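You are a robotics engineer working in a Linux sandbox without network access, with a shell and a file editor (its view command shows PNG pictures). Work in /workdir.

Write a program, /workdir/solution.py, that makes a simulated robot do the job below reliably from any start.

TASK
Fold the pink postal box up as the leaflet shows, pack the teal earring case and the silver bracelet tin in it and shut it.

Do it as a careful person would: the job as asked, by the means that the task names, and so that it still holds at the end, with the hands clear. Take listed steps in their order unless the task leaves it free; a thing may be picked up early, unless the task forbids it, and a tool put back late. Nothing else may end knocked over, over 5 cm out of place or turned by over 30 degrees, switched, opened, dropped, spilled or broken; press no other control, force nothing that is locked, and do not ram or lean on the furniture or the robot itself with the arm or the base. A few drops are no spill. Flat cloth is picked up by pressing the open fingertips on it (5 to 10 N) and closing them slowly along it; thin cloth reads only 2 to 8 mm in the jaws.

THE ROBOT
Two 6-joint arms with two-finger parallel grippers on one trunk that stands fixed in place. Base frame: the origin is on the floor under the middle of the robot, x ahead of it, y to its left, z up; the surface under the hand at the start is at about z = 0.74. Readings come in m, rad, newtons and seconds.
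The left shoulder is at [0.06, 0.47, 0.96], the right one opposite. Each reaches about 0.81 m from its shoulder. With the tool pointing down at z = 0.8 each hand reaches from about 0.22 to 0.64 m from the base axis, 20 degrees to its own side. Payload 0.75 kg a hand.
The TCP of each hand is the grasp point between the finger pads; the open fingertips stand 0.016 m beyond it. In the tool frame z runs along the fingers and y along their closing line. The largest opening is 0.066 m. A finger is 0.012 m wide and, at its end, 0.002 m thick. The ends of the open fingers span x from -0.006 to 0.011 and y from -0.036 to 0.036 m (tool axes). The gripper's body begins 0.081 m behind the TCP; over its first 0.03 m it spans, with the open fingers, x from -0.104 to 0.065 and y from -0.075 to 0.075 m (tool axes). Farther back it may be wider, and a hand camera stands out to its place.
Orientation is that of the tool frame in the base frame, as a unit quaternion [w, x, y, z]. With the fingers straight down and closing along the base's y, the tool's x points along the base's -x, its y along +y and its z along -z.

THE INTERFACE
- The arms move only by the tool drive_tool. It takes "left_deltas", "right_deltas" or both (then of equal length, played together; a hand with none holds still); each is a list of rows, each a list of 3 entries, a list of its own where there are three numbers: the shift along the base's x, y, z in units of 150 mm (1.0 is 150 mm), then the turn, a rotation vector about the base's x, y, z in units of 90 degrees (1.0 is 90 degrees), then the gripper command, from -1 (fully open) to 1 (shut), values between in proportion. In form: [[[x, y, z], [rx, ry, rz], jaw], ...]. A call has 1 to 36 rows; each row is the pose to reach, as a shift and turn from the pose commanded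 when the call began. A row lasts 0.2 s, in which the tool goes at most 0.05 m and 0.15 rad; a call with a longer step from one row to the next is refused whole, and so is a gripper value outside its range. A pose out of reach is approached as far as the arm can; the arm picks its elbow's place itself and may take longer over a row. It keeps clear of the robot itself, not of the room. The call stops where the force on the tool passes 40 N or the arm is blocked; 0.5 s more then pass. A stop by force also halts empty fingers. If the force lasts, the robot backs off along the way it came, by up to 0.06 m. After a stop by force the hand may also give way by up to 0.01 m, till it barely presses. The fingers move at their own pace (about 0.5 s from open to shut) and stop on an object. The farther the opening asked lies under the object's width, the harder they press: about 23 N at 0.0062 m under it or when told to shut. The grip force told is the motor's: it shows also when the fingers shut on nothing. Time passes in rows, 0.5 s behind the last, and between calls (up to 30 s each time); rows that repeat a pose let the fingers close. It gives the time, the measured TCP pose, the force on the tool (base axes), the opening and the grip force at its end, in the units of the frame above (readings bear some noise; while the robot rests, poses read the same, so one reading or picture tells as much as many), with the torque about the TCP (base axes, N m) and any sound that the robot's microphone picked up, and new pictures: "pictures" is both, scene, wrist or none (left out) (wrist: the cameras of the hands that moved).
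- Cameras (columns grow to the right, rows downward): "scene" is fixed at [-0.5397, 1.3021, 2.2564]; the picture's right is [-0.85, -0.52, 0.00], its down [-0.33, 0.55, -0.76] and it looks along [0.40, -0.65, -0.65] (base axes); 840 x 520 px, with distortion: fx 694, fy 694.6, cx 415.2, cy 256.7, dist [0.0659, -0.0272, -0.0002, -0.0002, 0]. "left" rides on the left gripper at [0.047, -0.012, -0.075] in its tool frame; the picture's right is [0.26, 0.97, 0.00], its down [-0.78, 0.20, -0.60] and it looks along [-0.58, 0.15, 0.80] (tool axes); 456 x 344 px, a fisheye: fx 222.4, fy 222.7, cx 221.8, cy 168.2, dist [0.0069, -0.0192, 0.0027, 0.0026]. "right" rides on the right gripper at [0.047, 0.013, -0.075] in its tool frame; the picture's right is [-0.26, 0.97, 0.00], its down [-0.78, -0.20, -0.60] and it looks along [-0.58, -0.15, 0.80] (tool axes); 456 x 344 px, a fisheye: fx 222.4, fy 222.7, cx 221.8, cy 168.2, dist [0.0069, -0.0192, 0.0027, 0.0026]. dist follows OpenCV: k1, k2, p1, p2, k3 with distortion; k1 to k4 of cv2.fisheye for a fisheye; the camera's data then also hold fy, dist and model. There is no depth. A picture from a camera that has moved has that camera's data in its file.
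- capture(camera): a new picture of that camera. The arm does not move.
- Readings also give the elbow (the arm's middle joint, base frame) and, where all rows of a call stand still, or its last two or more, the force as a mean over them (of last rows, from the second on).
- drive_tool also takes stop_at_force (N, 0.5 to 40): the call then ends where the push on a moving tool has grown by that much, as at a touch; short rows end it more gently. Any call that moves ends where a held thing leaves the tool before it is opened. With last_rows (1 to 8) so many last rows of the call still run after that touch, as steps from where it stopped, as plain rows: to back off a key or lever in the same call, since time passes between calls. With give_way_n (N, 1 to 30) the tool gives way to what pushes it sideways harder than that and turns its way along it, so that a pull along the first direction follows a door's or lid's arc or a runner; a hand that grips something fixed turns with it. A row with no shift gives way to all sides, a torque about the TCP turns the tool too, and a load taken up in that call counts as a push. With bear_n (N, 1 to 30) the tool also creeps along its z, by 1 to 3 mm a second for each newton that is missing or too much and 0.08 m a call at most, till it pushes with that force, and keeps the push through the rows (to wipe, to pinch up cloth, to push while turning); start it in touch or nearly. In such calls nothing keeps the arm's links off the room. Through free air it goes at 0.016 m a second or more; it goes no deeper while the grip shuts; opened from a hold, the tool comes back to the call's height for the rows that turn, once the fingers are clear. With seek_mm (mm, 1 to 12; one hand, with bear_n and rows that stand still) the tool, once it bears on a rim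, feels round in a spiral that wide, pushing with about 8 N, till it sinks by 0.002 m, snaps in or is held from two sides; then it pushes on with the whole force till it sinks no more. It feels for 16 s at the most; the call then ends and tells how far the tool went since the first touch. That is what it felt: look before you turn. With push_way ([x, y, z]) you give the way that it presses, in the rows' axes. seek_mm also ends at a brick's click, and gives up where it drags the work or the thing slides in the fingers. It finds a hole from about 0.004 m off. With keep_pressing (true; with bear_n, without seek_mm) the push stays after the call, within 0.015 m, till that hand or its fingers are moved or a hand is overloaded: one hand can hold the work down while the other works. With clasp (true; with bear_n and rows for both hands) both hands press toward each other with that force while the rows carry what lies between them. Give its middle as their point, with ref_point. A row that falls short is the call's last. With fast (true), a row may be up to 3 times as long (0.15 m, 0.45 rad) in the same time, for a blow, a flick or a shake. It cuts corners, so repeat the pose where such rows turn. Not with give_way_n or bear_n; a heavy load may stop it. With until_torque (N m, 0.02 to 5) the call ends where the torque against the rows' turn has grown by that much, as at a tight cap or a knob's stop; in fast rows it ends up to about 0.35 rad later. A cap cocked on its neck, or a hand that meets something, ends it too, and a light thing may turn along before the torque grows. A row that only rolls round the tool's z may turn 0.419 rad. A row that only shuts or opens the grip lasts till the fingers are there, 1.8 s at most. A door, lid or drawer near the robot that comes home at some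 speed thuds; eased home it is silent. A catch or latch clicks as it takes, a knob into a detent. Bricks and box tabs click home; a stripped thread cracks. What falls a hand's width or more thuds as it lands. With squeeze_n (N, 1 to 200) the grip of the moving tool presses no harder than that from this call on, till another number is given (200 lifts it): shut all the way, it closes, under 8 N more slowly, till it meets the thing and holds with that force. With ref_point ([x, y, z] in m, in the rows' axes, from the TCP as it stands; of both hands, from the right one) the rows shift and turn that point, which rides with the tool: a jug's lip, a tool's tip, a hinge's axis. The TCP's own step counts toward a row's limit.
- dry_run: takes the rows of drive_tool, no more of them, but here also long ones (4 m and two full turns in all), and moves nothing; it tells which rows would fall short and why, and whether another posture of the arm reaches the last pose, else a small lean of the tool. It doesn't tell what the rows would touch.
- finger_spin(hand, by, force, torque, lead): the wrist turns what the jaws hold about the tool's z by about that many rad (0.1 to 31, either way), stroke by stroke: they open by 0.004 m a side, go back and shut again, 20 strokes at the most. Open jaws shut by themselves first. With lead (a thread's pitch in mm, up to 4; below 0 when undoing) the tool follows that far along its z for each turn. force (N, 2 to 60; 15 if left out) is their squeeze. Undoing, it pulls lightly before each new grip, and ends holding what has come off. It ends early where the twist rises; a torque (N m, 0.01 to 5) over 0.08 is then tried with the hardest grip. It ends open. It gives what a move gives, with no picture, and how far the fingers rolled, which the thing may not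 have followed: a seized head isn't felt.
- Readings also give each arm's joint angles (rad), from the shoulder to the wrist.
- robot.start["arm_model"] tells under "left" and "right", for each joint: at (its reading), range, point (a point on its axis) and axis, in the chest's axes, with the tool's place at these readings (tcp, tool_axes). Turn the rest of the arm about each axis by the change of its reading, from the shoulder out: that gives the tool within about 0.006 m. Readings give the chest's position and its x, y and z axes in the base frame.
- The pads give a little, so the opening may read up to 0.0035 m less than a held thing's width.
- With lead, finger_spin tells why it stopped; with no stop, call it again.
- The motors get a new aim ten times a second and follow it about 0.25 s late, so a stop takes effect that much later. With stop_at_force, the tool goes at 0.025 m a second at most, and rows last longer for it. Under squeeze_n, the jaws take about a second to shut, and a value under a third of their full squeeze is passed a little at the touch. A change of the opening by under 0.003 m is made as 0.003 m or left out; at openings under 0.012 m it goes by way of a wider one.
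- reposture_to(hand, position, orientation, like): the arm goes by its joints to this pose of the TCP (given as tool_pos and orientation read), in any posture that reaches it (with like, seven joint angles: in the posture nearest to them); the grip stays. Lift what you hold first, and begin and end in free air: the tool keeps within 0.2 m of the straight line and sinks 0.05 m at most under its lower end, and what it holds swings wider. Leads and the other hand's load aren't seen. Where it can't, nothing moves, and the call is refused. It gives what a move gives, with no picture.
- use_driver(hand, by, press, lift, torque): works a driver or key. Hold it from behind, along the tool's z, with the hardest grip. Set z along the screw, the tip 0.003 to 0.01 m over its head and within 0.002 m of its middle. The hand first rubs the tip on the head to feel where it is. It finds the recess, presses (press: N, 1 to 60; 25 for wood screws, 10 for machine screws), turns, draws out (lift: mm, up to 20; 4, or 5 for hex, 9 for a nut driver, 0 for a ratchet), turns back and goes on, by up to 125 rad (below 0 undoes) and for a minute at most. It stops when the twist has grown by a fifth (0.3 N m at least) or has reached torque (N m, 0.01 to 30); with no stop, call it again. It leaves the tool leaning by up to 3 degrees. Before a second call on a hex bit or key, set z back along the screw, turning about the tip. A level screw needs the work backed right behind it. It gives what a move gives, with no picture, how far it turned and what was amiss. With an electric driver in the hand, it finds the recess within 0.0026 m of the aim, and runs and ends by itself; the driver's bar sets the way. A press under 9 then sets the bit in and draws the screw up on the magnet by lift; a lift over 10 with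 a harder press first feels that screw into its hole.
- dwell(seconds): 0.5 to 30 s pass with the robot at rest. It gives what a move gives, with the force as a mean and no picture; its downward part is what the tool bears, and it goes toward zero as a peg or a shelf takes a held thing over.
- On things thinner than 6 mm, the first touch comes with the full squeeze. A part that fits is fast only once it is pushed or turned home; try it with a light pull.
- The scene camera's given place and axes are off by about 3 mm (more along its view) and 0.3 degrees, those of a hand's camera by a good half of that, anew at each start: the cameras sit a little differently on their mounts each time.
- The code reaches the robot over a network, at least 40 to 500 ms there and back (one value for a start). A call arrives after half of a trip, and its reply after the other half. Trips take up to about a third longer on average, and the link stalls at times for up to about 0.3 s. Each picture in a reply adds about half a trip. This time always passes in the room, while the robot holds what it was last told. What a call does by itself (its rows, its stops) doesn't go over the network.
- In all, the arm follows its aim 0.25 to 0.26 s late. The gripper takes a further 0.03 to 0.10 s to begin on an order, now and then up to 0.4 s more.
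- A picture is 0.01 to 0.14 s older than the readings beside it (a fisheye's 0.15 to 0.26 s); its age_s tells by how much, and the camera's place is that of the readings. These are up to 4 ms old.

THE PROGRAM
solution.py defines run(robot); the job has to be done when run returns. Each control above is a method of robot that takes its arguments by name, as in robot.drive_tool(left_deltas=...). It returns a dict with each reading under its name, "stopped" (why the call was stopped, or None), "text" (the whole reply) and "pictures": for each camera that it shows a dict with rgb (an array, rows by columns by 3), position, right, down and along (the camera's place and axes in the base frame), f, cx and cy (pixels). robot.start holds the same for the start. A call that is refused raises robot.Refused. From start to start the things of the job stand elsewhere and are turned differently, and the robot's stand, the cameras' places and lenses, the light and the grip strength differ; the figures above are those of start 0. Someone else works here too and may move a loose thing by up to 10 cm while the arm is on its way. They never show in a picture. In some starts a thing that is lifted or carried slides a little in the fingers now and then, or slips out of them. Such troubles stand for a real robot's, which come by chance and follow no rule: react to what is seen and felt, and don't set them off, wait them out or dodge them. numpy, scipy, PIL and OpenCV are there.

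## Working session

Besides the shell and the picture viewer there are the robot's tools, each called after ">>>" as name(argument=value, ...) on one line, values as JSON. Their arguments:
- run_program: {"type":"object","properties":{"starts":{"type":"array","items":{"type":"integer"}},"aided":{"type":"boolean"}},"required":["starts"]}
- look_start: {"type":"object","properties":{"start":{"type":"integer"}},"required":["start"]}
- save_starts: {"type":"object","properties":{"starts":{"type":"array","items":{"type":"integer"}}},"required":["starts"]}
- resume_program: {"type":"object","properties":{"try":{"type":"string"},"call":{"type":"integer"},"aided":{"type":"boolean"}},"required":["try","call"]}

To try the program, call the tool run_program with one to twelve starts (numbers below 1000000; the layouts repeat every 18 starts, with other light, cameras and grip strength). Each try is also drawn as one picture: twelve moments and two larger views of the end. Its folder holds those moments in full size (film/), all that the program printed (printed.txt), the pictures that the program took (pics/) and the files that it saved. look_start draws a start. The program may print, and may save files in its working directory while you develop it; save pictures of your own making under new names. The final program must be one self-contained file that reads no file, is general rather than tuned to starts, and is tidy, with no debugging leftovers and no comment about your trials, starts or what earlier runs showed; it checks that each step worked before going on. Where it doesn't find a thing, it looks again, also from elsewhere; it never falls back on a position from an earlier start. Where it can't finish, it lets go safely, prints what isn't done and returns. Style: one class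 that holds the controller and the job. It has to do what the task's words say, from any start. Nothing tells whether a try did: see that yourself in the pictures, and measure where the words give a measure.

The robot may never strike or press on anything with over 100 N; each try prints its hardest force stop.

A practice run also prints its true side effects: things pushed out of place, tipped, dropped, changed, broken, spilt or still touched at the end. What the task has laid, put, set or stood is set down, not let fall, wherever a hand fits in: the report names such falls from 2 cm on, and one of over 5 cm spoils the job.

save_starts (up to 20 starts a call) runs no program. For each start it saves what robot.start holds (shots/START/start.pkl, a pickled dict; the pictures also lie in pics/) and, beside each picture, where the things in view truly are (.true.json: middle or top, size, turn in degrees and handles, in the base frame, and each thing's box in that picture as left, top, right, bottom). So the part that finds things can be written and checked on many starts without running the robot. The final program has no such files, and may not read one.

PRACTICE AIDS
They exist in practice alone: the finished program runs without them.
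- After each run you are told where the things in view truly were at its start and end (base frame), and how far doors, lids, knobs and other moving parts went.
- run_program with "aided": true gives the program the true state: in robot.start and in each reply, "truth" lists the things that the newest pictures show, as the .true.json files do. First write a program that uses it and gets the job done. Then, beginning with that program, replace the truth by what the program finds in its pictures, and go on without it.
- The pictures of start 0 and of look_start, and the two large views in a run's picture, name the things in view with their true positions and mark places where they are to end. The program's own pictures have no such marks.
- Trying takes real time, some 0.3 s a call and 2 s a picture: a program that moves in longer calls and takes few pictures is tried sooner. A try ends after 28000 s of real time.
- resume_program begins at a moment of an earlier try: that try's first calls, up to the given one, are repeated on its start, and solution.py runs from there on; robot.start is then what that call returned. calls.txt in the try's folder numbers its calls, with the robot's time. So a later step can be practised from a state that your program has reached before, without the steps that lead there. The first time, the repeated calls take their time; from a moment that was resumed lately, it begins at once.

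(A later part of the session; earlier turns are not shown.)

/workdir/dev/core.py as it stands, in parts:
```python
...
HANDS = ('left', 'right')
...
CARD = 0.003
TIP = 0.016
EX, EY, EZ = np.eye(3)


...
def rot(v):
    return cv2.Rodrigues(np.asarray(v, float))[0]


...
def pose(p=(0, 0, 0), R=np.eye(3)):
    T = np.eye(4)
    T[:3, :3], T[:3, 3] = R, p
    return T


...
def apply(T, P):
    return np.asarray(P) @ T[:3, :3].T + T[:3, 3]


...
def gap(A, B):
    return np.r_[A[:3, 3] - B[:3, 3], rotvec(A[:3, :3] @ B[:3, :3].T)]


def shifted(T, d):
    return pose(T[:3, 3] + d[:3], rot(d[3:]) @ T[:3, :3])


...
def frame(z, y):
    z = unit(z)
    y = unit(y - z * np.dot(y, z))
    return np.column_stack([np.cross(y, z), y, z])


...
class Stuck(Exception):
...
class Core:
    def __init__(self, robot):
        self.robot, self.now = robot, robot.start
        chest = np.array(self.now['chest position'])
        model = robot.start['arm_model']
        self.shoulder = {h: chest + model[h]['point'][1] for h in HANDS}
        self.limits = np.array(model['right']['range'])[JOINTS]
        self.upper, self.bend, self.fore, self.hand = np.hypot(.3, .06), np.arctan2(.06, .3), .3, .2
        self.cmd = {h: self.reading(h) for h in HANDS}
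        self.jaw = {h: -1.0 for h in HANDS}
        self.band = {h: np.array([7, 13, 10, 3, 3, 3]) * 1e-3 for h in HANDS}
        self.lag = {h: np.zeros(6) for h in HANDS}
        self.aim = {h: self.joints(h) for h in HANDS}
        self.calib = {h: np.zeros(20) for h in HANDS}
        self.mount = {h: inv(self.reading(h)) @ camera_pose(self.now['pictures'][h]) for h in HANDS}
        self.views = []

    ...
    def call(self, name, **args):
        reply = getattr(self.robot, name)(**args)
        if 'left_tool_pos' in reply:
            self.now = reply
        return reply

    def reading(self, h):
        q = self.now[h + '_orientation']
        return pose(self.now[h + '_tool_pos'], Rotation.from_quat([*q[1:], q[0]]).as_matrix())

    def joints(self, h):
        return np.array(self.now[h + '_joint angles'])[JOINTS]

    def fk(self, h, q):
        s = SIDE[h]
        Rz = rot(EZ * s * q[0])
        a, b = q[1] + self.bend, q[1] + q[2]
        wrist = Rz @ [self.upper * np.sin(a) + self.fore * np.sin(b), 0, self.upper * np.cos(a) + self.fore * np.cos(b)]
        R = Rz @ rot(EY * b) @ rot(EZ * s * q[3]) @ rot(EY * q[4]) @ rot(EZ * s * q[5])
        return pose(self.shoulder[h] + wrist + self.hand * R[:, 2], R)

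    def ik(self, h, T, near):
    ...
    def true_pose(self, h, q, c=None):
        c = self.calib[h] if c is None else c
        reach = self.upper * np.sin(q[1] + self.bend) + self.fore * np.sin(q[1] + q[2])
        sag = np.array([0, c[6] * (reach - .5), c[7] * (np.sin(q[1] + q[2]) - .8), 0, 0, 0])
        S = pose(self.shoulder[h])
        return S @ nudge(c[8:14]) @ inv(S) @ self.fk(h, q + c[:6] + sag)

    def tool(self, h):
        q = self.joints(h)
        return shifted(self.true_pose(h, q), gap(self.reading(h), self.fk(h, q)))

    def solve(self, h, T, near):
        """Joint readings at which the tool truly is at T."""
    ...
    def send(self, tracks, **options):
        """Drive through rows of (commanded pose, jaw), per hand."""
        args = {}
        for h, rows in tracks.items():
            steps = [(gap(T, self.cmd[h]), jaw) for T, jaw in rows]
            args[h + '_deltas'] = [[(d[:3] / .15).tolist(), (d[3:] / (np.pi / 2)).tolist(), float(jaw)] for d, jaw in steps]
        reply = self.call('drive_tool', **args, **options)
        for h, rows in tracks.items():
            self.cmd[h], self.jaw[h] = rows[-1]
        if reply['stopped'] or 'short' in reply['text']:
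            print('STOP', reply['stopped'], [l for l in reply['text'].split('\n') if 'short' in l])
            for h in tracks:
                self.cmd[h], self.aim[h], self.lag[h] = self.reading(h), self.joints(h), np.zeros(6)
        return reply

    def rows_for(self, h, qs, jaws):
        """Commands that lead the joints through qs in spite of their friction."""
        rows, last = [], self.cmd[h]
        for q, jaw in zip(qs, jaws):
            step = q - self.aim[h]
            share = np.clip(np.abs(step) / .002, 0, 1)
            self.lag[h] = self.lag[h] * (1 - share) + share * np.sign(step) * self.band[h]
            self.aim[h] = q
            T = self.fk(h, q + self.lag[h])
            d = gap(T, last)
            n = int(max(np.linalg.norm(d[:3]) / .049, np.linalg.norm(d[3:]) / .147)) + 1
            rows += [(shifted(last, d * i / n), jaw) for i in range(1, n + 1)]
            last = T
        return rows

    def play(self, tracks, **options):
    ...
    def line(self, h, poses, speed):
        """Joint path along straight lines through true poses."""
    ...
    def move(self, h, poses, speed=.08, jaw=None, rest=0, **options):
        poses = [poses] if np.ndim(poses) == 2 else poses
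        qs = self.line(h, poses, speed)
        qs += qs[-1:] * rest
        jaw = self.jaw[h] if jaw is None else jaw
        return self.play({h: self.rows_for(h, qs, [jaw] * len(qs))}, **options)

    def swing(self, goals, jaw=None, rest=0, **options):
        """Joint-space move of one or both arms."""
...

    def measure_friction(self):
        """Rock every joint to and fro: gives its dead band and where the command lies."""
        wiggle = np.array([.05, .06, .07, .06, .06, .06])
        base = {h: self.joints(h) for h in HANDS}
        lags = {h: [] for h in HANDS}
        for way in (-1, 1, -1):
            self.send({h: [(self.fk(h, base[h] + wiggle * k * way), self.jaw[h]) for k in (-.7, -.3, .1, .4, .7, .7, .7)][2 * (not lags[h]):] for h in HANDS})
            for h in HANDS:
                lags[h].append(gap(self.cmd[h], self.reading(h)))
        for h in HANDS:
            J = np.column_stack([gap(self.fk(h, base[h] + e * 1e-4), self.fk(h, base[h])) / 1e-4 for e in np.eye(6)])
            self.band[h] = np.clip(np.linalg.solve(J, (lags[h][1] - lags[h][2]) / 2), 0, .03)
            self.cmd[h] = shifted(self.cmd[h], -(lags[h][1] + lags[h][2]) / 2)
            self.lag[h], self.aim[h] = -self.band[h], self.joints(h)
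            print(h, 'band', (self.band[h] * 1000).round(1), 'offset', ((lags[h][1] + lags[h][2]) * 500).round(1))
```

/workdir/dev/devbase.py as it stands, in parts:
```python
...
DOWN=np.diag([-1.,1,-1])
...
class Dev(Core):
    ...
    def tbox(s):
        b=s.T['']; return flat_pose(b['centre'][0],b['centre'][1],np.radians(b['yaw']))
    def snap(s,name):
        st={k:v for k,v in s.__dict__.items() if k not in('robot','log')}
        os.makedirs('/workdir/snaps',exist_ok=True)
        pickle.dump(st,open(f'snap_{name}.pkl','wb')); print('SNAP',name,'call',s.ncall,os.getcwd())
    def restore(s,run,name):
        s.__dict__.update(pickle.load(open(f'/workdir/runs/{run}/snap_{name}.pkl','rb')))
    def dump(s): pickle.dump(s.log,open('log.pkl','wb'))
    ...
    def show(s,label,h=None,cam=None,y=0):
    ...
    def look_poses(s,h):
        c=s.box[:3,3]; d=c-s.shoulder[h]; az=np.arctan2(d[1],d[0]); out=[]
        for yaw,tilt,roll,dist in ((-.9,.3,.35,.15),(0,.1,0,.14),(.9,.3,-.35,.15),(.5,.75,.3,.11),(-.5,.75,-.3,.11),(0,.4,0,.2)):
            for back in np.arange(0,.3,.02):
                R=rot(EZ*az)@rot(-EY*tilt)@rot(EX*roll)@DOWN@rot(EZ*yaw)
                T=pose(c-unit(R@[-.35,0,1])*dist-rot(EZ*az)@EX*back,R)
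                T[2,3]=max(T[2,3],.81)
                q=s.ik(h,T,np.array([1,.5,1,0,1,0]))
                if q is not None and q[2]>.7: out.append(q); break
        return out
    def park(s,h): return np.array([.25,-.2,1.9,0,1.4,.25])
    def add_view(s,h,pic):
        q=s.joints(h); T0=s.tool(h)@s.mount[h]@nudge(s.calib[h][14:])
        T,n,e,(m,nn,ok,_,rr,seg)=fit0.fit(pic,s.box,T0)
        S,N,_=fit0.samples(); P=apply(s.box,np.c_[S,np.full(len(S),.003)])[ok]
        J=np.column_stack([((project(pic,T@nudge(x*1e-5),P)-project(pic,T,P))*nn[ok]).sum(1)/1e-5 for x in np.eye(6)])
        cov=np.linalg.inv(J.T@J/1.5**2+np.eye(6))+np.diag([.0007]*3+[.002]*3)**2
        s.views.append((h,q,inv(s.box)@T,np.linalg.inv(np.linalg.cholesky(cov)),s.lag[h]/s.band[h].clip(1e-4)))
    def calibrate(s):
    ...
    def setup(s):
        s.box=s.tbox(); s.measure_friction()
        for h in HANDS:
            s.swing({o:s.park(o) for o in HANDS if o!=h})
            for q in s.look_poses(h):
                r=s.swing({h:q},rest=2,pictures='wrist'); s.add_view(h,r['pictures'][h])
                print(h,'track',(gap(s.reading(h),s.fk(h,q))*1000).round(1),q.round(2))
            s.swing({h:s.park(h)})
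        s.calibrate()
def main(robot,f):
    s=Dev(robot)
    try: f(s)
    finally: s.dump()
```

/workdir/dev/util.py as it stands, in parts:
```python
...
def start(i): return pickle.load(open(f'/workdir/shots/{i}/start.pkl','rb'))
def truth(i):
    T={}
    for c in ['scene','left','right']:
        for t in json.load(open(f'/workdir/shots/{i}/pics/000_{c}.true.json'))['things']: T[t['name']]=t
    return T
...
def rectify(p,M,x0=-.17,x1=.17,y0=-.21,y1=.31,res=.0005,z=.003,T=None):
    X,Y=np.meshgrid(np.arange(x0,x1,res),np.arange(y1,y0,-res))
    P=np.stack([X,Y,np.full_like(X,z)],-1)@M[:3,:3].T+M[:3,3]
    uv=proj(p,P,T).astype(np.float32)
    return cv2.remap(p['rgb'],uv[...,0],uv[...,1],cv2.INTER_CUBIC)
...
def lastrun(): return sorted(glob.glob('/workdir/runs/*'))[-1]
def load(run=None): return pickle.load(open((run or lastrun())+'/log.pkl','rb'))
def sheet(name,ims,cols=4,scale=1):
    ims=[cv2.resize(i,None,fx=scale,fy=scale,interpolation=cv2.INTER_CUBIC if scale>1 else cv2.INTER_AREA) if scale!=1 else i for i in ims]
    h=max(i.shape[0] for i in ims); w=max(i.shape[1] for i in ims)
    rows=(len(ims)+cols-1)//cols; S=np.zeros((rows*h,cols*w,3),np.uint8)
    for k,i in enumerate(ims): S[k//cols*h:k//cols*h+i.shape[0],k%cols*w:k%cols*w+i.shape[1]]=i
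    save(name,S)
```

```bash
cd /workdir/dev; python3 - <<'EOF'
import re
c=open('core.py').read()
c=c.replace("""np.hypot(.3, .06), np.arctan2(.06, .3), .3, .2
""",""".3059, .1959, .3001, .1997
""")
c=c.replace("""        self.band = {h: np.array([7, 13, 10, 3, 3, 3]) * 1e-3 for h in HANDS}
""","""        self.bias = {h: np.zeros(6) for h in HANDS}
""")
c=c.replace("TIP = 0.016\n","TIP = 0.016\nBAND = np.array([4.5, 13, 9.3, 3, 3, 4.5]) * 1e-3\n")
c=c.replace("self.band[h]\n            self.aim[h] = q\n            T = self.fk(h, q + self.lag[h])","BAND\n            self.aim[h] = q\n            T = self.fk(h, q + self.lag[h] + self.sag(q) + self.bias[h])")
i=c.index("    def measure_friction")
c=c[:i]+'''    def sag(self, q):
        """How far gravity pulls each joint below its command."""
        b = q[1] + q[2]
        hand = np.sin(b) * np.cos(q[4]) + np.cos(b) * np.sin(q[4]) * np.cos(q[3])
        shoulder = .042 * self.upper * np.sin(q[1] + self.bend) + .0135 * np.sin(b) + .004 * hand
        return -np.array([0, shoulder, .0095 * np.sin(b) + .002 * hand, 0, .004 * hand, 0])

    def sync(self, h, q):
        """Go to a posture by the joints, which also makes the commanded pose known."""
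        T = self.fk(h, q + self.sag(q))
        x = Rotation.from_matrix(T[:3, :3]).as_quat()
        self.call('reposture_to', hand=h, position=T[:3, 3].tolist(), orientation=[x[3], *x[:3]], like=np.insert(q, 2, 0).tolist())
        self.cmd[h], self.aim[h], self.lag[h], self.bias[h] = T, q, np.zeros(6), np.zeros(6)

    def settle(self, h, tol=.001, tries=3):
        """In free air: correct what the arm is still off its aim."""
        q = self.aim[h]
        for _ in range(tries):
            off = gap(self.fk(h, q), self.reading(h))
            if np.linalg.norm(off[:3]) < tol:
                break
            at = self.ik(h, self.reading(h), self.joints(h))
            self.bias[h] = np.clip(self.bias[h] + (q - at) * np.abs(self.lag[h] / BAND), -.02, .02)
            self.aim[h] = at
            self.play({h: self.rows_for(h, [q, q], [self.jaw[h]] * 2)})
        return gap(self.reading(h), self.fk(h, q))
'''
c=c.replace("""                self.cmd[h], self.aim[h], self.lag[h] = self.reading(h), self.joints(h), np.zeros(6)""","""                self.cmd[h], self.aim[h], self.lag[h] = self.reading(h), self.joints(h), np.zeros(6)""")
open('core.py','w').write(c)
d=open('devbase.py').read()
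d=d.replace("s.lag[h]/s.band[h].clip(1e-4)","s.lag[h]/BAND")
d=d.replace("s.box=s.tbox(); s.measure_friction()","s.box=s.tbox()\n        for h in HANDS: s.sync(h,s.park(h))")
d=d.replace("            s.swing({o:s.park(o) for o in HANDS if o!=h})\n","")
d=d.replace("T[2,3]=max(T[2,3],.81)","T[2,3]=max(T[2,3],.85)")
d=d.replace("(.5,.75,.3,.11),(-.5,.75,-.3,.11),(0,.4,0,.2)","(.3,.7,-.3,.13),(0,.4,0,.2),(-.3,.7,.3,.13)")
d=d.replace("print(h,'track',(gap(s.reading(h),s.fk(h,q))*1000).round(1),q.round(2))","print(h,'track',(gap(s.reading(h),s.fk(h,q))*1000).round(1)[:3],(s.settle(h)*1000).round(1)[:3])")
d=d.replace("def main(robot,f):","""    def goto(s,h,T,jaw=None,up=.07,near=None):
        \"\"\"via above\"\"\"
        cur=s.true_pose(h,s.aim[h])
        if cur[2,3]<.83: s.move(h,shifted(cur,np.r_[0,0,.85-cur[2,3],0,0,0]))
        A=shifted(T,np.r_[0,0,up,0,0,0]); q=s.solve(h,A,np.array([1,.5,1,0,1,0]) if near is None else near)
        if q is None: raise Stuck('goto unreachable')
        print('  goto',h,q.round(2))
        s.swing({h:q},jaw=jaw); s.move(h,T); return s.settle(h)
def tilted(az,tilt,y):
    \"\"\"tool frame in box axes: leans so that the fingers point to azimuth az (deg)\"\"\"
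    az,tilt=np.radians([az,tilt]); z=np.array([np.cos(az)*np.sin(tilt),np.sin(az)*np.sin(tilt),-np.cos(tilt)])
    return frame(z,np.array(y,float))
def main(robot,f):""")
open('devbase.py','w').write(d)
EOF
cd ..; cat > solution.py <<'EOF'
import sys; sys.path.insert(0,'/workdir/dev')
from devbase import *
def job(s):
    s.setup(); s.snap('cal')
    Rh=tilted(-100,35,[-1,0,0])
    s.goto('right',s.at([-20,110,15],Rh),jaw=1); s.show('hold0','right')
    s.move('right',s.at([-20,110,-7],Rh),.03); s.show('hold','right')
    s.snap('hold')
    R=tilted(180,30,[-1,0,0]); y=-.033
    s.goto('left',s.at([156,0,12],R,y),jaw=-1); s.show('pre','left','left',y)
    s.move('left',s.at([156,0,-4],R,y),.03); s.show('down','left',None,y)
    s.snap('down')
    for x in (148,144,140,136,130):
        s.move('left',s.at([x,0,-3],R,y),.02,pictures='wrist'); s.show(f'x{x}','left',None,y)
    for z in (2,7,12,20):
        s.move('left',s.at([130,0,z],R,y),.02,pictures='wrist'); s.show(f'z{z}','left',None,y)
def run(robot): main(robot,job)
EOF
```

```text
(no output)
```

>>> run_program(starts=[3], aided=true)

```text
start 3: the program ran to its end; ended at 129 s after 61 calls; force stops 0; side effects: post box back is still touched; picture: runs/006_start3/film.png
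truly, at the start (base frame, m): pink postal box middle [0.387, 0.05, 0.741], turned 160.0 degrees; teal earring case middle [0.391, -0.354, 0.757], turned 170.0 degrees; pink postal box inside top [0.387, 0.048, 0.743], turned 160.0 degrees; silver bracelet tin middle [0.366, -0.441, 0.757], turned 164.0 degrees; pink postal box back wall middle [0.356, -0.035, 0.741], turned to -0.0 degrees (shut 90.0, open 0.0); grey order pad middle [0.378, -0.398, 0.744], turned 164.0 degrees; pink postal box right side middle [0.279, 0.09, 0.741], turned to -0.0 degrees (shut 90.0, open 0.0); pink postal box right back ear middle [0.248, 0.008, 0.741], turned to 0.0 degrees (shut 90.0, open 0.0); pink postal box front wall middle [0.419, 0.135, 0.741], turned to -0.0 degrees (shut 90.0, open 0.0); pink postal box left side middle [0.496, 0.01, 0.741], turned to -0.0 degrees (shut 90.0, open 0.0); pink postal box lid flap middle [0.298, -0.191, 0.741], turned to -0.0 degrees (shut 90.0, open 0.0); pink postal box lid middle [0.326, -0.115, 0.741], turned to -0.0 degrees (shut 90.0, open 0.0); pink postal box right front ear middle [0.309, 0.172, 0.741], turned to -0.0 degrees (shut 90.0, open 0.0); pink postal box left back ear middle [0.465, -0.072, 0.741], turned to 0.0 degrees (shut 90.0, open 0.0); pink postal box wall top middle [0.43, 0.165, 0.741], turned to -0.0 degrees (shut 90.0, open 0.0); pink postal box left lid wing middle [0.421, -0.154, 0.741], turned to 0.0 degrees (shut 90.0, open 0.0)
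truly, at the end (base frame, m): pink postal box middle [0.394, 0.06, 0.741], turned 160.0 degrees; teal earring case middle [0.391, -0.354, 0.757], turned 170.0 degrees; pink postal box inside top [0.394, 0.058, 0.743], turned 160.0 degrees; silver bracelet tin middle [0.366, -0.441, 0.757], turned 164.0 degrees; pink postal box back wall middle [0.363, -0.026, 0.741], turned to -0.1 degrees (shut 90.0, open 0.0); pink postal box lid middle [0.334, -0.106, 0.742], turned to 0.4 degrees (shut 90.0, open 0.0); pink postal box right side middle [0.285, 0.099, 0.742], turned to 0.0 degrees (shut 90.0, open 0.0); pink postal box right back ear middle [0.256, 0.017, 0.742], turned to 0.0 degrees (shut 90.0, open 0.0); pink postal box left back ear middle [0.473, -0.062, 0.742], turned to 0.0 degrees (shut 90.0, open 0.0); pink postal box left lid wing middle [0.43, -0.144, 0.742], turned to 0.1 degrees (shut 90.0, open 0.0); pink postal box right front ear middle [0.316, 0.182, 0.742], turned to -0.0 degrees (shut 90.0, open 0.0); pink postal box right lid wing middle [0.236, -0.074, 0.742], turned to 0.1 degrees (shut 90.0, open 0.0); pink postal box lid flap middle [0.306, -0.182, 0.742], turned to -0.0 degrees (shut 90.0, open 0.0); pink postal box left side middle [0.503, 0.02, 0.742], turned to 0.0 degrees (shut 90.0, open 0.0); pink postal box front wall middle [0.425, 0.145, 0.742], turned to 0.0 degrees (shut 90.0, open 0.0); pink postal box wall top middle [0.436, 0.175, 0.742], turned to -0.0 degrees (shut 90.0, open 0.0)
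truly, parts that move: pink postal box back wall turns from 90 (shut) to 0 (open) degrees: -0 at the start, -0.1 to -0 on the way, -0.1 at the end; pink postal box right side turns from 90 (shut) to 0 (open) degrees: -0 at the start, -0 to -0 on the way, 0 at the end; pink postal box right back ear turns from 90 (shut) to 0 (open) degrees: 0 at the start, 0 to 0 on the way, 0 at the end; pink postal box front wall turns from 90 (shut) to 0 (open) degrees: -0 at the start, -0 to -0 on the way, 0 at the end; pink postal box left side turns from 90 (shut) to 0 (open) degrees: -0 at the start, -0 to -0 on the way, 0 at the end; pink postal box lid flap turns from 90 (shut) to 0 (open) degrees: -0 at the start, -0 to -0 on the way, -0 at the end; pink postal box lid turns from 90 (shut) to 0 (open) degrees: -0 at the start, -0 to 0.4 on the way, 0.4 at the end; pink postal box right front ear turns from 90 (shut) to 0 (open) degrees: -0 at the start, -0 to -0 on the way, -0 at the end
1,1 y0 t0  | l tip [156.6   2.3  58.6] F [-1.  1.  3.] w 65.9
STOP None ["left hand out of reach, approached as far as the arm can: row 1 (row 1: the arm would meet the robot's body; short by 0.004 m and 0.017 rad)"]
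down       #52 box -3,-11,1 y0 t0  | l tip [156.7   1.7  57.9] F [-0.  1.  3.] w 65.9
SNAP down call 52 /workdir/runs/006_start3
STOP None ["left hand out of reach, approached as far as the arm can: row 4 (row 4: the arm would meet the robot's body; short by 0.004 m and 0.0 rad)"]
x148       #53 box -3,-11,1 y0 t0  | l tip [154.3   4.   50.1] F [ 4. -4.  3.] w 65.9
STOP None ["left hand out of reach, approached as far as the arm can: row 5 (row 5: the arm would meet the robot's body; short by 0.005 m and 0.0 rad)"]
x144       #54 box -3,-11,1 y0 t0  | l tip [145.5  11.   43.6] F [ 4. -4.  4.] w 65.9
STOP None ["left hand out of reach, approached as far as the arm can: row 5 (row 5: the arm would meet the robot's body; short by 0.005 m and 0.0 rad)"]
x140       #55 box -3,-12,1 y0 t0  | l tip [137.   14.6  37.8] F [ 4. -6.  3.] w 65.9
STOP None ["left hand out of reach, approached as far as the arm can: row 3 (row 3: the arm would meet the robot's body; short by 0.005 m and 0.0 rad)"]
x136       #56 box -3,-12,1 y0 t0  | l tip [132.6  15.2  36.8] F [ 5. -4.  3.] w 65.9
STOP None ["left hand out of reach, approached as far as the arm can: row 3 (row 3: the arm would meet the robot's body; short by 0.004 m and 0.0 rad)"]
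x130       #57 box -3,-12,1 y0 t0  | l tip [125.4  19.2  36.8] F [ 4. -5.  3.] w 65.9
STOP None ["left hand out of reach, approached as far as the arm can: row 3 (row 3: the arm would meet the robot's body; short by 0.004 m and 0.0 rad)"]
z2         #58 box -3,-12,1 y0 t0  | l tip [120.4  20.4  37.8] F [ 3. -2.  3.] w 65.9
STOP None ["left hand out of reach, approached as far as the arm can: row 3 (row 3: the arm would meet the robot's body; short by 0.006 m and 0.017 rad)"]
z7         #59 box -3,-12,1 y0 t0  | l tip [120.3  19.5  36.7] F [ 3. -3.  2.] w 65.9
STOP None ["left hand out of reach, approached as far as the arm can: row 4 (row 4: the arm would meet the robot's body; short by 0.004 m and 0.017 rad)"]
z12        #60 box -3,-12,1 y0 t0  | l tip [119.2  14.8  33.9] F [ 2. -1.  3.] w 65.9
STOP None ["left hand out of reach, approached as far as the arm can: row 3 (row 3: the arm would meet the robot's body; short by 0.003 m and 0.017 rad)"]
z20        #61 box -3,-12,1 y0 t0  | l tip [119.8  10.8  32.7] F [1. 0. 2.] w 65.9
```

```bash
cd /workdir/dev; head -32 ../runs/006_start3/printed.txt | cut -c1-150; python3 -c "
from util import *
for i in (10,13,17): print(i,truth(i)['leaflet'],truth(i)['pink postal box']['centre'])
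M=np.eye(4); ims=[]
for i in (0,11,15,1):
    p=start(i)['pictures']['scene']
    im=rectify(p,M,-.3,.4,-.7,.7,.002,z=.83)
    for x in (0,.1,.2): cv2.line(im,(int((x+.3)/.002),0),(int((x+.3)/.002),700),(0,255,0),1)
    ims.append(im)
sheet('a',ims,4)
"
```

```text
left track [ 0.7 -2.   0.3] [ 0.2 -0.7 -0.7]
left track [-0.2 -0.2  2.9] [-1.2  1.  -2. ]
left track [-2.2  0.2 -3.5] [1.1 0.7 0.5]
left track [ 1.1 -0.9  1.4] [-0.9  0.7  1.6]
left track [-0.1  1.3  2.5] [-0.2  0.7 -2.7]
left track [-1.   2.3 -4.9] [-0.4 -4.   3.3]
right track [ 1.3 -0.7  0.1] [0.5 0.3 0.4]
right track [-0.9  0.   0.1] [-0.9  0.   0.1]
right track [-0.7 -0.4 -0.6] [-0.1  0.3 -0.7]
right track [-2.8  0.9 -0.1] [-0.2 -0.2  0.5]
right track [ 1.3 -1.6  1.1] [ 0.6 -1.5 -2. ]
right track [-1.2 -1.  -3.3] [ 1.9 -0.9  0.6]
left offs [-0.71  0.85 -0.63  0.51  2.51  0.21] rms 0.48
right offs [-0.2  -0.53  0.17  0.73  1.1  -0.57] rms 0.9
SNAP cal call 42 /workdir/runs/006_start3
  goto right [0.9  0.42 1.93 0.4  0.2  2.48]
hold0      #47 box 0,0,1 y0 t0  | r tip [-18.7 111.   11.9] F [0. 0. 2.] w 0.0
hold       #48 box -3,-10,2 y0 t0  | r tip [-21.6 101.6   6. ] F [ 3. 10. 17.] w 0.0
SNAP hold call 48 /workdir/runs/006_start3
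  goto left [ 1.29  0.26  2.08 -0.78  0.56 -0.04]
STOP None ["left hand out of reach, approached as far as the arm can: row 2 (row 2: the arm would meet the robot's body; short by 0.004 m and 0.0 rad)
pre        #51 box -3,-11,1 y0 t0  | l tip [156.6   2.3  58.6] F [-1.  1.  3.] w 65.9
STOP None ["left hand out of reach, approached as far as the arm can: row 1 (row 1: the arm would meet the robot's body; short by 0.004 m and 0.017 ra
down       #52 box -3,-11,1 y0 t0  | l tip [156.7   1.7  57.9] F [-0.  1.  3.] w 65.9
SNAP down call 52 /workdir/runs/006_start3
STOP None ["left hand out of reach, approached as far as the arm can: row 4 (row 4: the arm would meet the robot's body; short by 0.004 m and 0.0 rad)
x148       #53 box -3,-11,1 y0 t0  | l tip [154.3   4.   50.1] F [ 4. -4.  3.] w 65.9
STOP None ["left hand out of reach, approached as far as the arm can: row 5 (row 5: the arm would meet the robot's body; short by 0.005 m and 0.0 rad)
x144       #54 box -3,-11,1 y0 t0  | l tip [145.5  11.   43.6] F [ 4. -4.  4.] w 65.9
STOP None ["left hand out of reach, approached as far as the arm can: row 5 (row 5: the arm would meet the robot's body; short by 0.005 m and 0.0 rad)
x140       #55 box -3,-12,1 y0 t0  | l tip [137.   14.6  37.8] F [ 4. -6.  3.] w 65.9
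STOP None ["left hand out of reach, approached as far as the arm can: row 3 (row 3: the arm would meet the robot's body; short by 0.005 m and 0.0 rad)
10 {'name': 'leaflet', 'centre': [0.628, 0.37, 0.873], 'size': [0.42, 0.193, 0.265], 'yaw': -62.0, 'tilt': 0, 'foot_top_z': [0.74, 1.005], 'box': [358, 44, 469, 240]} [0.374, 0.208, 0.741]
13 {'name': 'leaflet', 'centre': [0.638, 0.293, 0.873], 'size': [0.42, 0.193, 0.265], 'yaw': -57.0, 'tilt': 0, 'foot_top_z': [0.74, 1.005]} [0.318, 0.14, 0.741]
17 {'name': 'leaflet', 'centre': [0.53, 0.446, 0.873], 'size': [0.42, 0.193, 0.265], 'yaw': -32.0, 'tilt': 0, 'foot_top_z': [0.74, 1.005], 'box': [469, 141, 471, 149]} [0.305, 0.269, 0.741]
```

View /workdir/pics/a.png

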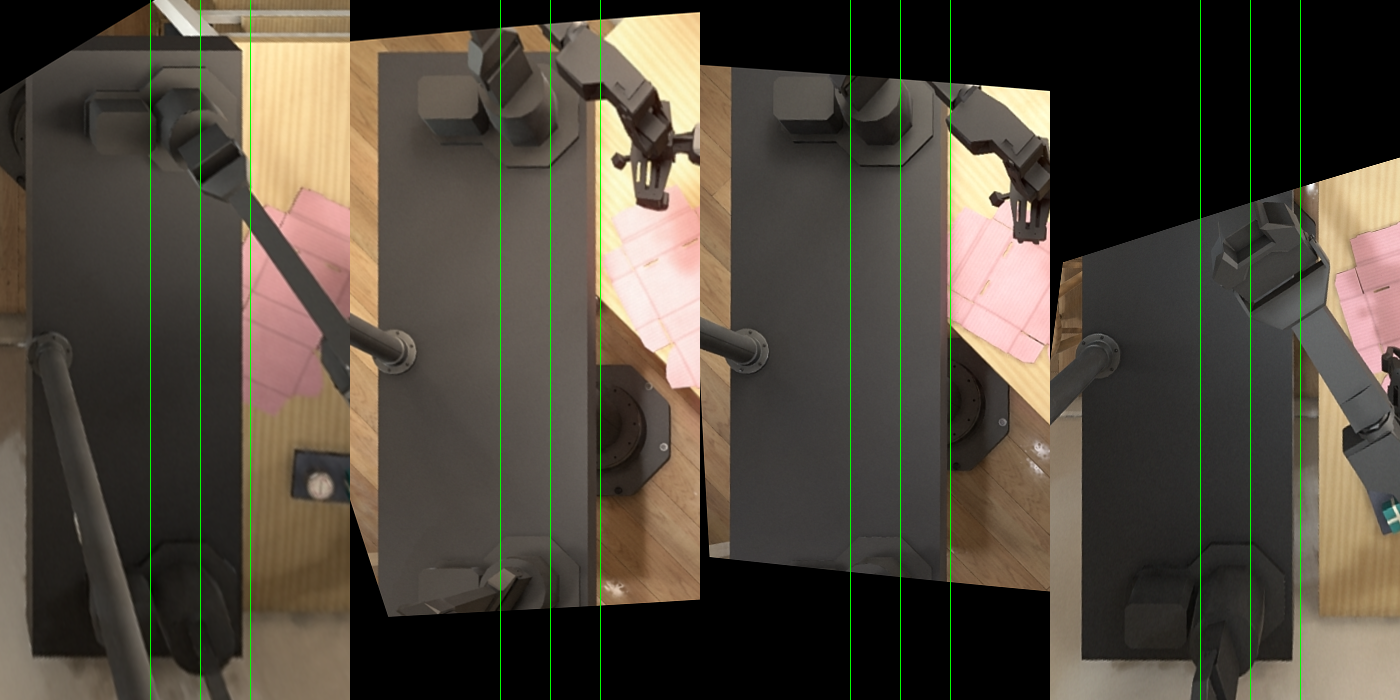

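```bash
cd /workdir
cat > solution.py <<'EOF'
import sys; sys.path.insert(0,'/workdir/dev')
from devbase import *
def job(s):
    s.restore('006_start3','cal')
    h='left'; D=[]
    for p,R in (((.36,.33),DOWN),((.45,.31),rot(EZ*-.4)@rot(-EY*.6)@DOWN),((.42,.33),rot(EX*.5)@DOWN)):
        T=pose((*p,.75),R)@pose((0,0,-TIP))
        s.goto(h,T,jaw=1); s.move(h,shifted(T,np.r_[0,0,-.012,0,0,0]),.02); C=s.cmd[h]
        for d in ([0,0,-8],[0,0,-16],[0,0,-24],[6,0,-24],[0,6,-24],[-6,0,-24],[0,-6,-24],[0,0,-24],[0,0,-12]):
            s.send({h:[(shifted(C,np.r_[np.array(d)/1000,0,0,0]),1)]*5})
            D.append((s.ik(h,s.cmd[h],s.joints(h)),s.joints(h),s.now['left_mean force'],s.now['left_torque'],s.tool(h)))
        s.move(h,shifted(T,np.r_[0,0,.09,0,0,0]))
    pickle.dump(D,open('D.pkl','wb'))
def run(robot): main(robot,job)
EOF
```

```text
(no output)
```

>>> resume_program(try="006_start3", call=42, aided=true)

```text
start 3: the program crashed; ended at 97 s after 0 calls; force stops 0; side effects: none; picture: runs/007_start3/film.png
truly, at the start (base frame, m): pink postal box middle [0.387, 0.05, 0.741], turned 160.0 degrees; teal earring case middle [0.391, -0.354, 0.757], turned 170.0 degrees; pink postal box inside top [0.387, 0.048, 0.743], turned 160.0 degrees; silver bracelet tin middle [0.366, -0.441, 0.757], turned 164.0 degrees; pink postal box back wall middle [0.356, -0.035, 0.741], turned to -0.0 degrees (shut 90.0, open 0.0); grey order pad middle [0.378, -0.398, 0.744], turned 164.0 degrees; pink postal box right side middle [0.279, 0.09, 0.741], turned to -0.0 degrees (shut 90.0, open 0.0); pink postal box right back ear middle [0.248, 0.008, 0.741], turned to 0.0 degrees (shut 90.0, open 0.0); pink postal box front wall middle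 [0.419, 0.135, 0.741], turned to -0.0 degrees (shut 90.0, open 0.0); pink postal box left side middle [0.496, 0.01, 0.741], turned to -0.0 degrees (shut 90.0, open 0.0); pink postal box lid flap middle [0.298, -0.191, 0.741], turned to -0.0 degrees (shut 90.0, open 0.0); pink postal box lid middle [0.326, -0.115, 0.741], turned to -0.0 degrees (shut 90.0, open 0.0); pink postal box right front ear middle [0.309, 0.172, 0.741], turned to -0.0 degrees (shut 90.0, open 0.0); pink postal box left back ear middle [0.465, -0.072, 0.741], turned to 0.0 degrees (shut 90.0, open 0.0); pink postal box wall top middle [0.43, 0.165, 0.741], turned to -0.0 degrees (shut 90.0, open 0.0); pink postal box left lid wing middle [0.421, -0.154, 0.741], turned to 0.0 degrees (shut 90.0, open 0.0)
truly, at the end (base frame, m): pink postal box middle [0.387, 0.05, 0.741], turned 160.0 degrees; teal earring case middle [0.391, -0.354, 0.757], turned 170.0 degrees; pink postal box inside top [0.387, 0.048, 0.743], turned 160.0 degrees; silver bracelet tin middle [0.366, -0.441, 0.757], turned 164.0 degrees; grey order pad middle [0.378, -0.398, 0.744], turned 164.0 degrees; pink postal box lid flap middle [0.298, -0.191, 0.741], turned to -0.0 degrees (shut 90.0, open 0.0); pink postal box inner wall middle [0.441, 0.195, 0.741], turned to -0.0 degrees (shut 90.0, open 0.0); pink postal box right front ear middle [0.309, 0.172, 0.741], turned to -0.0 degrees (shut 90.0, open 0.0); pink postal box left lid wing middle [0.421, -0.154, 0.741], turned to 0.0 degrees (shut 90.0, open 0.0); pink postal box wall top middle [0.43, 0.165, 0.741], turned to -0.0 degrees (shut 90.0, open 0.0); pink postal box front wall middle [0.419, 0.135, 0.741], turned to -0.0 degrees (shut 90.0, open 0.0); pink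 postal box lid middle [0.326, -0.115, 0.741], turned to -0.0 degrees (shut 90.0, open 0.0); pink postal box right side middle [0.279, 0.09, 0.741], turned to -0.0 degrees (shut 90.0, open 0.0); pink postal box right lid wing middle [0.229, -0.082, 0.741], turned to 0.0 degrees (shut 90.0, open 0.0); pink postal box left back ear middle [0.465, -0.072, 0.741], turned to 0.0 degrees (shut 90.0, open 0.0)
truly, parts that move: pink postal box back wall turns from 90 (shut) to 0 (open) degrees: -0 at the start, -0 to -0 on the way, -0 at the end; pink postal box right side turns from 90 (shut) to 0 (open) degrees: -0 at the start, -0 to -0 on the way, -0 at the end; pink postal box right back ear turns from 90 (shut) to 0 (open) degrees: 0 at the start, 0 to 0 on the way, 0 at the end; pink postal box front wall turns from 90 (shut) to 0 (open) degrees: -0 at the start, -0 to -0 on the way, -0 at the end; pink postal box left side turns from 90 (shut) to 0 (open) degrees: -0 at the start, -0 to -0 on the way, -0 at the end; pink postal box lid flap turns from 90 (shut) to 0 (open) degrees: -0 at the start, -0 to -0 on the way, -0 at the end; pink postal box lid turns from 90 (shut) to 0 (open) degrees: -0 at the start, -0 to -0 on the way, -0 at the end; pink postal box right front ear turns from 90 (shut) to 0 (open) degrees: -0 at the start, -0 to -0 on the way, -0 at the end
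Traceback (most recent call last):
  File "solution.py", line 14, in run
    def run(robot): main(robot,job)
                    ~~~~^^^^^^^^^^^
  File "/workdir/dev/devbase.py", line 97, in main
    s=Dev(robot)
  File "/workdir/dev/devbase.py", line 11, in __init__
    if 'arm_model' in robot.start: super().__init__(robot)
                                   ~~~~~~~~~~~~~~~~^^^^^^^
  File "/workdir/dev/core.py", line 102, in __init__
    self.mount = {h: inv(self.reading(h)) @ camera_pose(self.now['pictures'][h]) for h in HANDS}
                                                        ~~~~~~~~~~~~~~~~~~~~^^^
KeyError: 'left'
```

```bash
cd /workdir; sed -i "s/if 'arm_model' in robot.start: super/if robot.start.get('t',1)==0: super/" dev/devbase.py
```

```text
(no output)
```

>>> resume_program(try="006_start3", call=42, aided=true)

```text
start 3: the program crashed; ended at 134 s after 25 calls; force stops 10, the hardest at 56 N; side effects: none; picture: runs/008_start3/film.png
truly, at the start (base frame, m): pink postal box middle [0.387, 0.05, 0.741], turned 160.0 degrees; teal earring case middle [0.391, -0.354, 0.757], turned 170.0 degrees; pink postal box inside top [0.387, 0.048, 0.743], turned 160.0 degrees; silver bracelet tin middle [0.366, -0.441, 0.757], turned 164.0 degrees; pink postal box back wall middle [0.356, -0.035, 0.741], turned to -0.0 degrees (shut 90.0, open 0.0); grey order pad middle [0.378, -0.398, 0.744], turned 164.0 degrees; pink postal box right side middle [0.279, 0.09, 0.741], turned to -0.0 degrees (shut 90.0, open 0.0); pink postal box right back ear middle [0.248, 0.008, 0.741], turned to 0.0 degrees (shut 90.0, open 0.0); pink postal box front wall middle [0.419, 0.135, 0.741], turned to -0.0 degrees (shut 90.0, open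 0.0); pink postal box left side middle [0.496, 0.01, 0.741], turned to -0.0 degrees (shut 90.0, open 0.0); pink postal box lid flap middle [0.298, -0.191, 0.741], turned to -0.0 degrees (shut 90.0, open 0.0); pink postal box lid middle [0.326, -0.115, 0.741], turned to -0.0 degrees (shut 90.0, open 0.0); pink postal box right front ear middle [0.309, 0.172, 0.741], turned to -0.0 degrees (shut 90.0, open 0.0); pink postal box left back ear middle [0.465, -0.072, 0.741], turned to 0.0 degrees (shut 90.0, open 0.0); pink postal box wall top middle [0.43, 0.165, 0.741], turned to -0.0 degrees (shut 90.0, open 0.0); pink postal box left lid wing middle [0.421, -0.154, 0.741], turned to 0.0 degrees (shut 90.0, open 0.0)
truly, at the end (base frame, m): pink postal box middle [0.387, 0.05, 0.741], turned 160.0 degrees; teal earring case middle [0.391, -0.354, 0.757], turned 170.0 degrees; pink postal box inside top [0.387, 0.048, 0.743], turned 160.0 degrees; silver bracelet tin middle [0.366, -0.441, 0.757], turned 164.0 degrees; pink postal box inner wall middle [0.441, 0.195, 0.741], turned to -0.0 degrees (shut 90.0, open 0.0); pink postal box wall top middle [0.43, 0.165, 0.741], turned to -0.0 degrees (shut 90.0, open 0.0); pink postal box front wall middle [0.419, 0.135, 0.741], turned to -0.0 degrees (shut 90.0, open 0.0); pink postal box right front ear middle [0.309, 0.172, 0.741], turned to -0.0 degrees (shut 90.0, open 0.0); pink postal box left front ear middle [0.526, 0.092, 0.741], turned to -0.0 degrees (shut 90.0, open 0.0); pink postal box right side middle [0.279, 0.09, 0.741], turned to -0.0 degrees (shut 90.0, open 0.0); grey order pad middle [0.378, -0.398, 0.744], turned 164.0 degrees; pink postal box left side middle [0.496, 0.01, 0.741], turned to -0.0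 degrees (shut 90.0, open 0.0); pink postal box back wall middle [0.356, -0.035, 0.741], turned to -0.0 degrees (shut 90.0, open 0.0); pink postal box lid flap middle [0.298, -0.191, 0.741], turned to -0.0 degrees (shut 90.0, open 0.0); pink postal box right back ear middle [0.248, 0.008, 0.741], turned to 0.0 degrees (shut 90.0, open 0.0); pink postal box left lid wing middle [0.421, -0.154, 0.741], turned to 0.0 degrees (shut 90.0, open 0.0)
truly, parts that move: pink postal box back wall turns from 90 (shut) to 0 (open) degrees: -0 at the start, -0 to -0 on the way, -0 at the end; pink postal box right side turns from 90 (shut) to 0 (open) degrees: -0 at the start, -0 to -0 on the way, -0 at the end; pink postal box right back ear turns from 90 (shut) to 0 (open) degrees: 0 at the start, 0 to 0 on the way, 0 at the end; pink postal box front wall turns from 90 (shut) to 0 (open) degrees: -0 at the start, -0 to -0 on the way, -0 at the end; pink postal box left side turns from 90 (shut) to 0 (open) degrees: -0 at the start, -0 to -0 on the way, -0 at the end; pink postal box lid flap turns from 90 (shut) to 0 (open) degrees: -0 at the start, -0 to -0 on the way, -0 at the end; pink postal box lid turns from 90 (shut) to 0 (open) degrees: -0 at the start, -0 to -0 on the way, -0 at the end; pink postal box right front ear turns from 90 (shut) to 0 (open) degrees: -0 at the start, -0 to -0 on the way, -0 at the end
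ings are from after the stop); the commanded pose is now the measured one []
STOP stopped in row 3 (left hand): the force on the tool passed its limit at 51 N (the readings are from after the stop); the commanded pose is now the measured one []
STOP stopped in row 3 (left hand): the force on the tool passed its limit at 51 N (the readings are from after the stop); the commanded pose is now the measured one []
STOP stopped in row 3 (left hand): the force on the tool passed its limit at 48 N (the readings are from after the stop); the commanded pose is now the measured one []
STOP stopped in row 3 (left hand): the force on the tool passed its limit at 48 N (the readings are from after the stop); the commanded pose is now the measured one []
STOP stopped in row 3 (left hand): the force on the tool passed its limit at 46 N (the readings are from after the stop); the commanded pose is now the measured one []
STOP stopped in row 3 (left hand): the force on the tool passed its limit at 46 N (the readings are from after the stop); the commanded pose is now the measured one []
STOP stopped in row 3 (left hand): the force on the tool passed its limit at 56 N (the readings are from after the stop); the commanded pose is now the measured one []
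STOP stopped in row 3 (left hand): the force on the tool passed its limit at 44 N (the readings are from after the stop); the commanded pose is now the measured one []
  goto left [ 0.39  0.21  2.31  1.47  0.05 -1.5 ]
STOP stopped in row 3 (left hand): the force on the tool passed its limit at 48 N (the readings are from after the stop); the commanded pose is now the measured one []
STOP None ['left hand out of reach, approached as far as the arm can: row 1 (row 1: joint 6 at its end (1 is at the shoulder); short by 0.022 m and 0.017 rad)']
Traceback (most recent call last):
  File "solution.py", line 14, in run
    def run(robot): main(robot,job)
                    ~~~~^^^^^^^^^^^
  File "/workdir/dev/devbase.py", line 98, in main
    try: f(s)
         ~^^^
  File "solution.py", line 11, in job
    D.append((s.ik(h,s.cmd[h],s.joints(h)),s.joints(h),s.now['left_mean force'],s.now['left_torque'],s.tool(h)))
                                                       ~~~~~^^^^^^^^^^^^^^^^^^^
KeyError: 'left_mean force'
```

```bash
cd /workdir/dev; cat > a6.py <<'EOF'
from devbase import *
import util
class R: pass
r=R(); r.start=pickle.load(open('/workdir/shots/3/start.pkl','rb')); s=Core(r); h='left'
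D=pickle.load(open(util.lastrun()+'/D.pkl','rb')); A=[];B=[]
for qc,q,F,Tq,T in D:
    J=np.column_stack([gap(s.fk(h,q+e*1e-4),s.fk(h,q))/1e-4 for e in np.eye(6)])
    tip=T[:3,2]*TIP
    tau=-J.T@np.r_[F,np.cross(tip,F)]; lag=(qc-q-s.sag(q))*1000
    print((apply(T,[0,0,TIP])*1000).round(1),np.round(F,0),np.round(Tq,1),lag.round(0),tau.round(1)); A.append(tau);B.append(lag)
A=np.array(A);B=np.array(B)
print([round(1000*(A[:,j]@A[:,j])/(A[:,j]@B[:,j])) for j in range(6)],[round(1000/np.polyfit(A[:,j],B[:,j],1)[0]) for j in range(6)])
EOF
python3 a6.py
```

```text
Traceback (most recent call last):
  File "/workdir/dev/a6.py", line 5, in <module>
    D=pickle.load(open(util.lastrun()+'/D.pkl','rb')); A=[];B=[]
                  ~~~~^^^^^^^^^^^^^^^^^^^^^^^^^^^^^^
FileNotFoundError: [Errno 2] No such file or directory: '/workdir/runs/008_start3/D.pkl'
```

```bash
cd /workdir; python3 - <<'EOF'
c=open('solution.py').read()
c=c.replace("([0,0,-8],[0,0,-16],[0,0,-24],[6,0,-24],[0,6,-24],[-6,0,-24],[0,-6,-24],[0,0,-24],[0,0,-12])","([0,0,-3],[0,0,-6],[0,0,-9],[3,0,-9],[0,3,-9],[-3,0,-9],[0,-3,-9],[0,0,-9],[0,0,-4])")
c=c.replace("((.36,.33),DOWN),((.45,.31),rot(EZ*-.4)@rot(-EY*.6)@DOWN),((.42,.33),rot(EX*.5)@DOWN)","((.5,.3),DOWN),((.52,.27),rot(EZ*-.4)@rot(-EY*.3)@DOWN),((.48,.3),rot(EX*-.6)@DOWN)")
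c=c.replace("s.now['left_mean force']","s.now.get('left_mean force',s.now['left_contact_force'])")
open('solution.py','w').write(c)
EOF
```

```text
(no output)
```

>>> resume_program(try="006_start3", call=42)

```text
start 3: the program ran to its end; ended at 171 s after 44 calls; force stops 0; side effects: none; picture: runs/009_start3/film.png
truly, at the start (base frame, m): pink postal box middle [0.387, 0.05, 0.741], turned 160.0 degrees; teal earring case middle [0.391, -0.354, 0.757], turned 170.0 degrees; pink postal box inside top [0.387, 0.048, 0.743], turned 160.0 degrees; silver bracelet tin middle [0.366, -0.441, 0.757], turned 164.0 degrees; pink postal box back wall middle [0.356, -0.035, 0.741], turned to -0.0 degrees (shut 90.0, open 0.0); grey order pad middle [0.378, -0.398, 0.744], turned 164.0 degrees; pink postal box right side middle [0.279, 0.09, 0.741], turned to -0.0 degrees (shut 90.0, open 0.0); pink postal box right back ear middle [0.248, 0.008, 0.741], turned to 0.0 degrees (shut 90.0, open 0.0); pink postal box front wall middle [0.419, 0.135, 0.741], turned to -0.0 degrees (shut 90.0, open 0.0); pink postal box left side middle [0.496, 0.01, 0.741], turned to -0.0 degrees (shut 90.0, open 0.0); pink postal box lid flap middle [0.298, -0.191, 0.741], turned to -0.0 degrees (shut 90.0, open 0.0); pink postal box lid middle [0.326, -0.115, 0.741], turned to -0.0 degrees (shut 90.0, open 0.0); pink postal box right front ear middle [0.309, 0.172, 0.741], turned to -0.0 degrees (shut 90.0, open 0.0); pink postal box left back ear middle [0.465, -0.072, 0.741], turned to 0.0 degrees (shut 90.0, open 0.0); pink postal box wall top middle [0.43, 0.165, 0.741], turned to -0.0 degrees (shut 90.0, open 0.0); pink postal box left lid wing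 middle [0.421, -0.154, 0.741], turned to 0.0 degrees (shut 90.0, open 0.0)
truly, at the end (base frame, m): pink postal box middle [0.387, 0.05, 0.741], turned 160.0 degrees; teal earring case middle [0.391, -0.354, 0.757], turned 170.0 degrees; pink postal box inside top [0.387, 0.048, 0.743], turned 160.0 degrees; silver bracelet tin middle [0.366, -0.441, 0.757], turned 164.0 degrees; pink postal box inner wall middle [0.441, 0.195, 0.741], turned to -0.0 degrees (shut 90.0, open 0.0); pink postal box wall top middle [0.43, 0.165, 0.741], turned to -0.0 degrees (shut 90.0, open 0.0); pink postal box front wall middle [0.419, 0.135, 0.741], turned to -0.0 degrees (shut 90.0, open 0.0); pink postal box right front ear middle [0.309, 0.172, 0.741], turned to -0.0 degrees (shut 90.0, open 0.0); pink postal box left front ear middle [0.526, 0.092, 0.741], turned to -0.0 degrees (shut 90.0, open 0.0); grey order pad middle [0.378, -0.398, 0.744], turned 164.0 degrees; pink postal box right side middle [0.279, 0.09, 0.741], turned to -0.0 degrees (shut 90.0, open 0.0); pink postal box left side middle [0.496, 0.01, 0.741], turned to -0.0 degrees (shut 90.0, open 0.0); pink postal box lid flap middle [0.298, -0.191, 0.741], turned to -0.0 degrees (shut 90.0, open 0.0); pink postal box back wall middle [0.356, -0.035, 0.741], turned to -0.0 degrees (shut 90.0, open 0.0); pink postal box left lid wing middle [0.421, -0.154, 0.741], turned to 0.0 degrees (shut 90.0, open 0.0); pink postal box right back ear middle [0.248, 0.008, 0.741], turned to 0.0 degrees (shut 90.0, open 0.0)
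truly, parts that move: pink postal box back wall turns from 90 (shut) to 0 (open) degrees: -0 at the start, -0 to -0 on the way, -0 at the end; pink postal box right side turns from 90 (shut) to 0 (open) degrees: -0 at the start, -0 to -0 on the way, -0 at the end; pink postal box right back ear turns from 90 (shut) to 0 (open) degrees: 0 at the start, 0 to 0 on the way, 0 at the end; pink postal box front wall turns from 90 (shut) to 0 (open) degrees: -0 at the start, -0 to -0 on the way, -0 at the end; pink postal box left side turns from 90 (shut) to 0 (open) degrees: -0 at the start, -0 to -0 on the way, -0 at the end; pink postal box lid flap turns from 90 (shut) to 0 (open) degrees: -0 at the start, -0 to -0 on the way, -0 at the end; pink postal box lid turns from 90 (shut) to 0 (open) degrees: -0 at the start, -0 to -0 on the way, -0 at the end; pink postal box right front ear turns from 90 (shut) to 0 (open) degrees: -0 at the start, -0 to -0 on the way, -0 at the end
  goto left [ 0.38  0.54  1.55 -0.01  1.    0.36]
  goto left [ 0.42  0.47  1.73 -0.01  0.6   0.01]
  goto left [ 0.12  0.49  1.81  0.76  0.89 -0.4 ]
```

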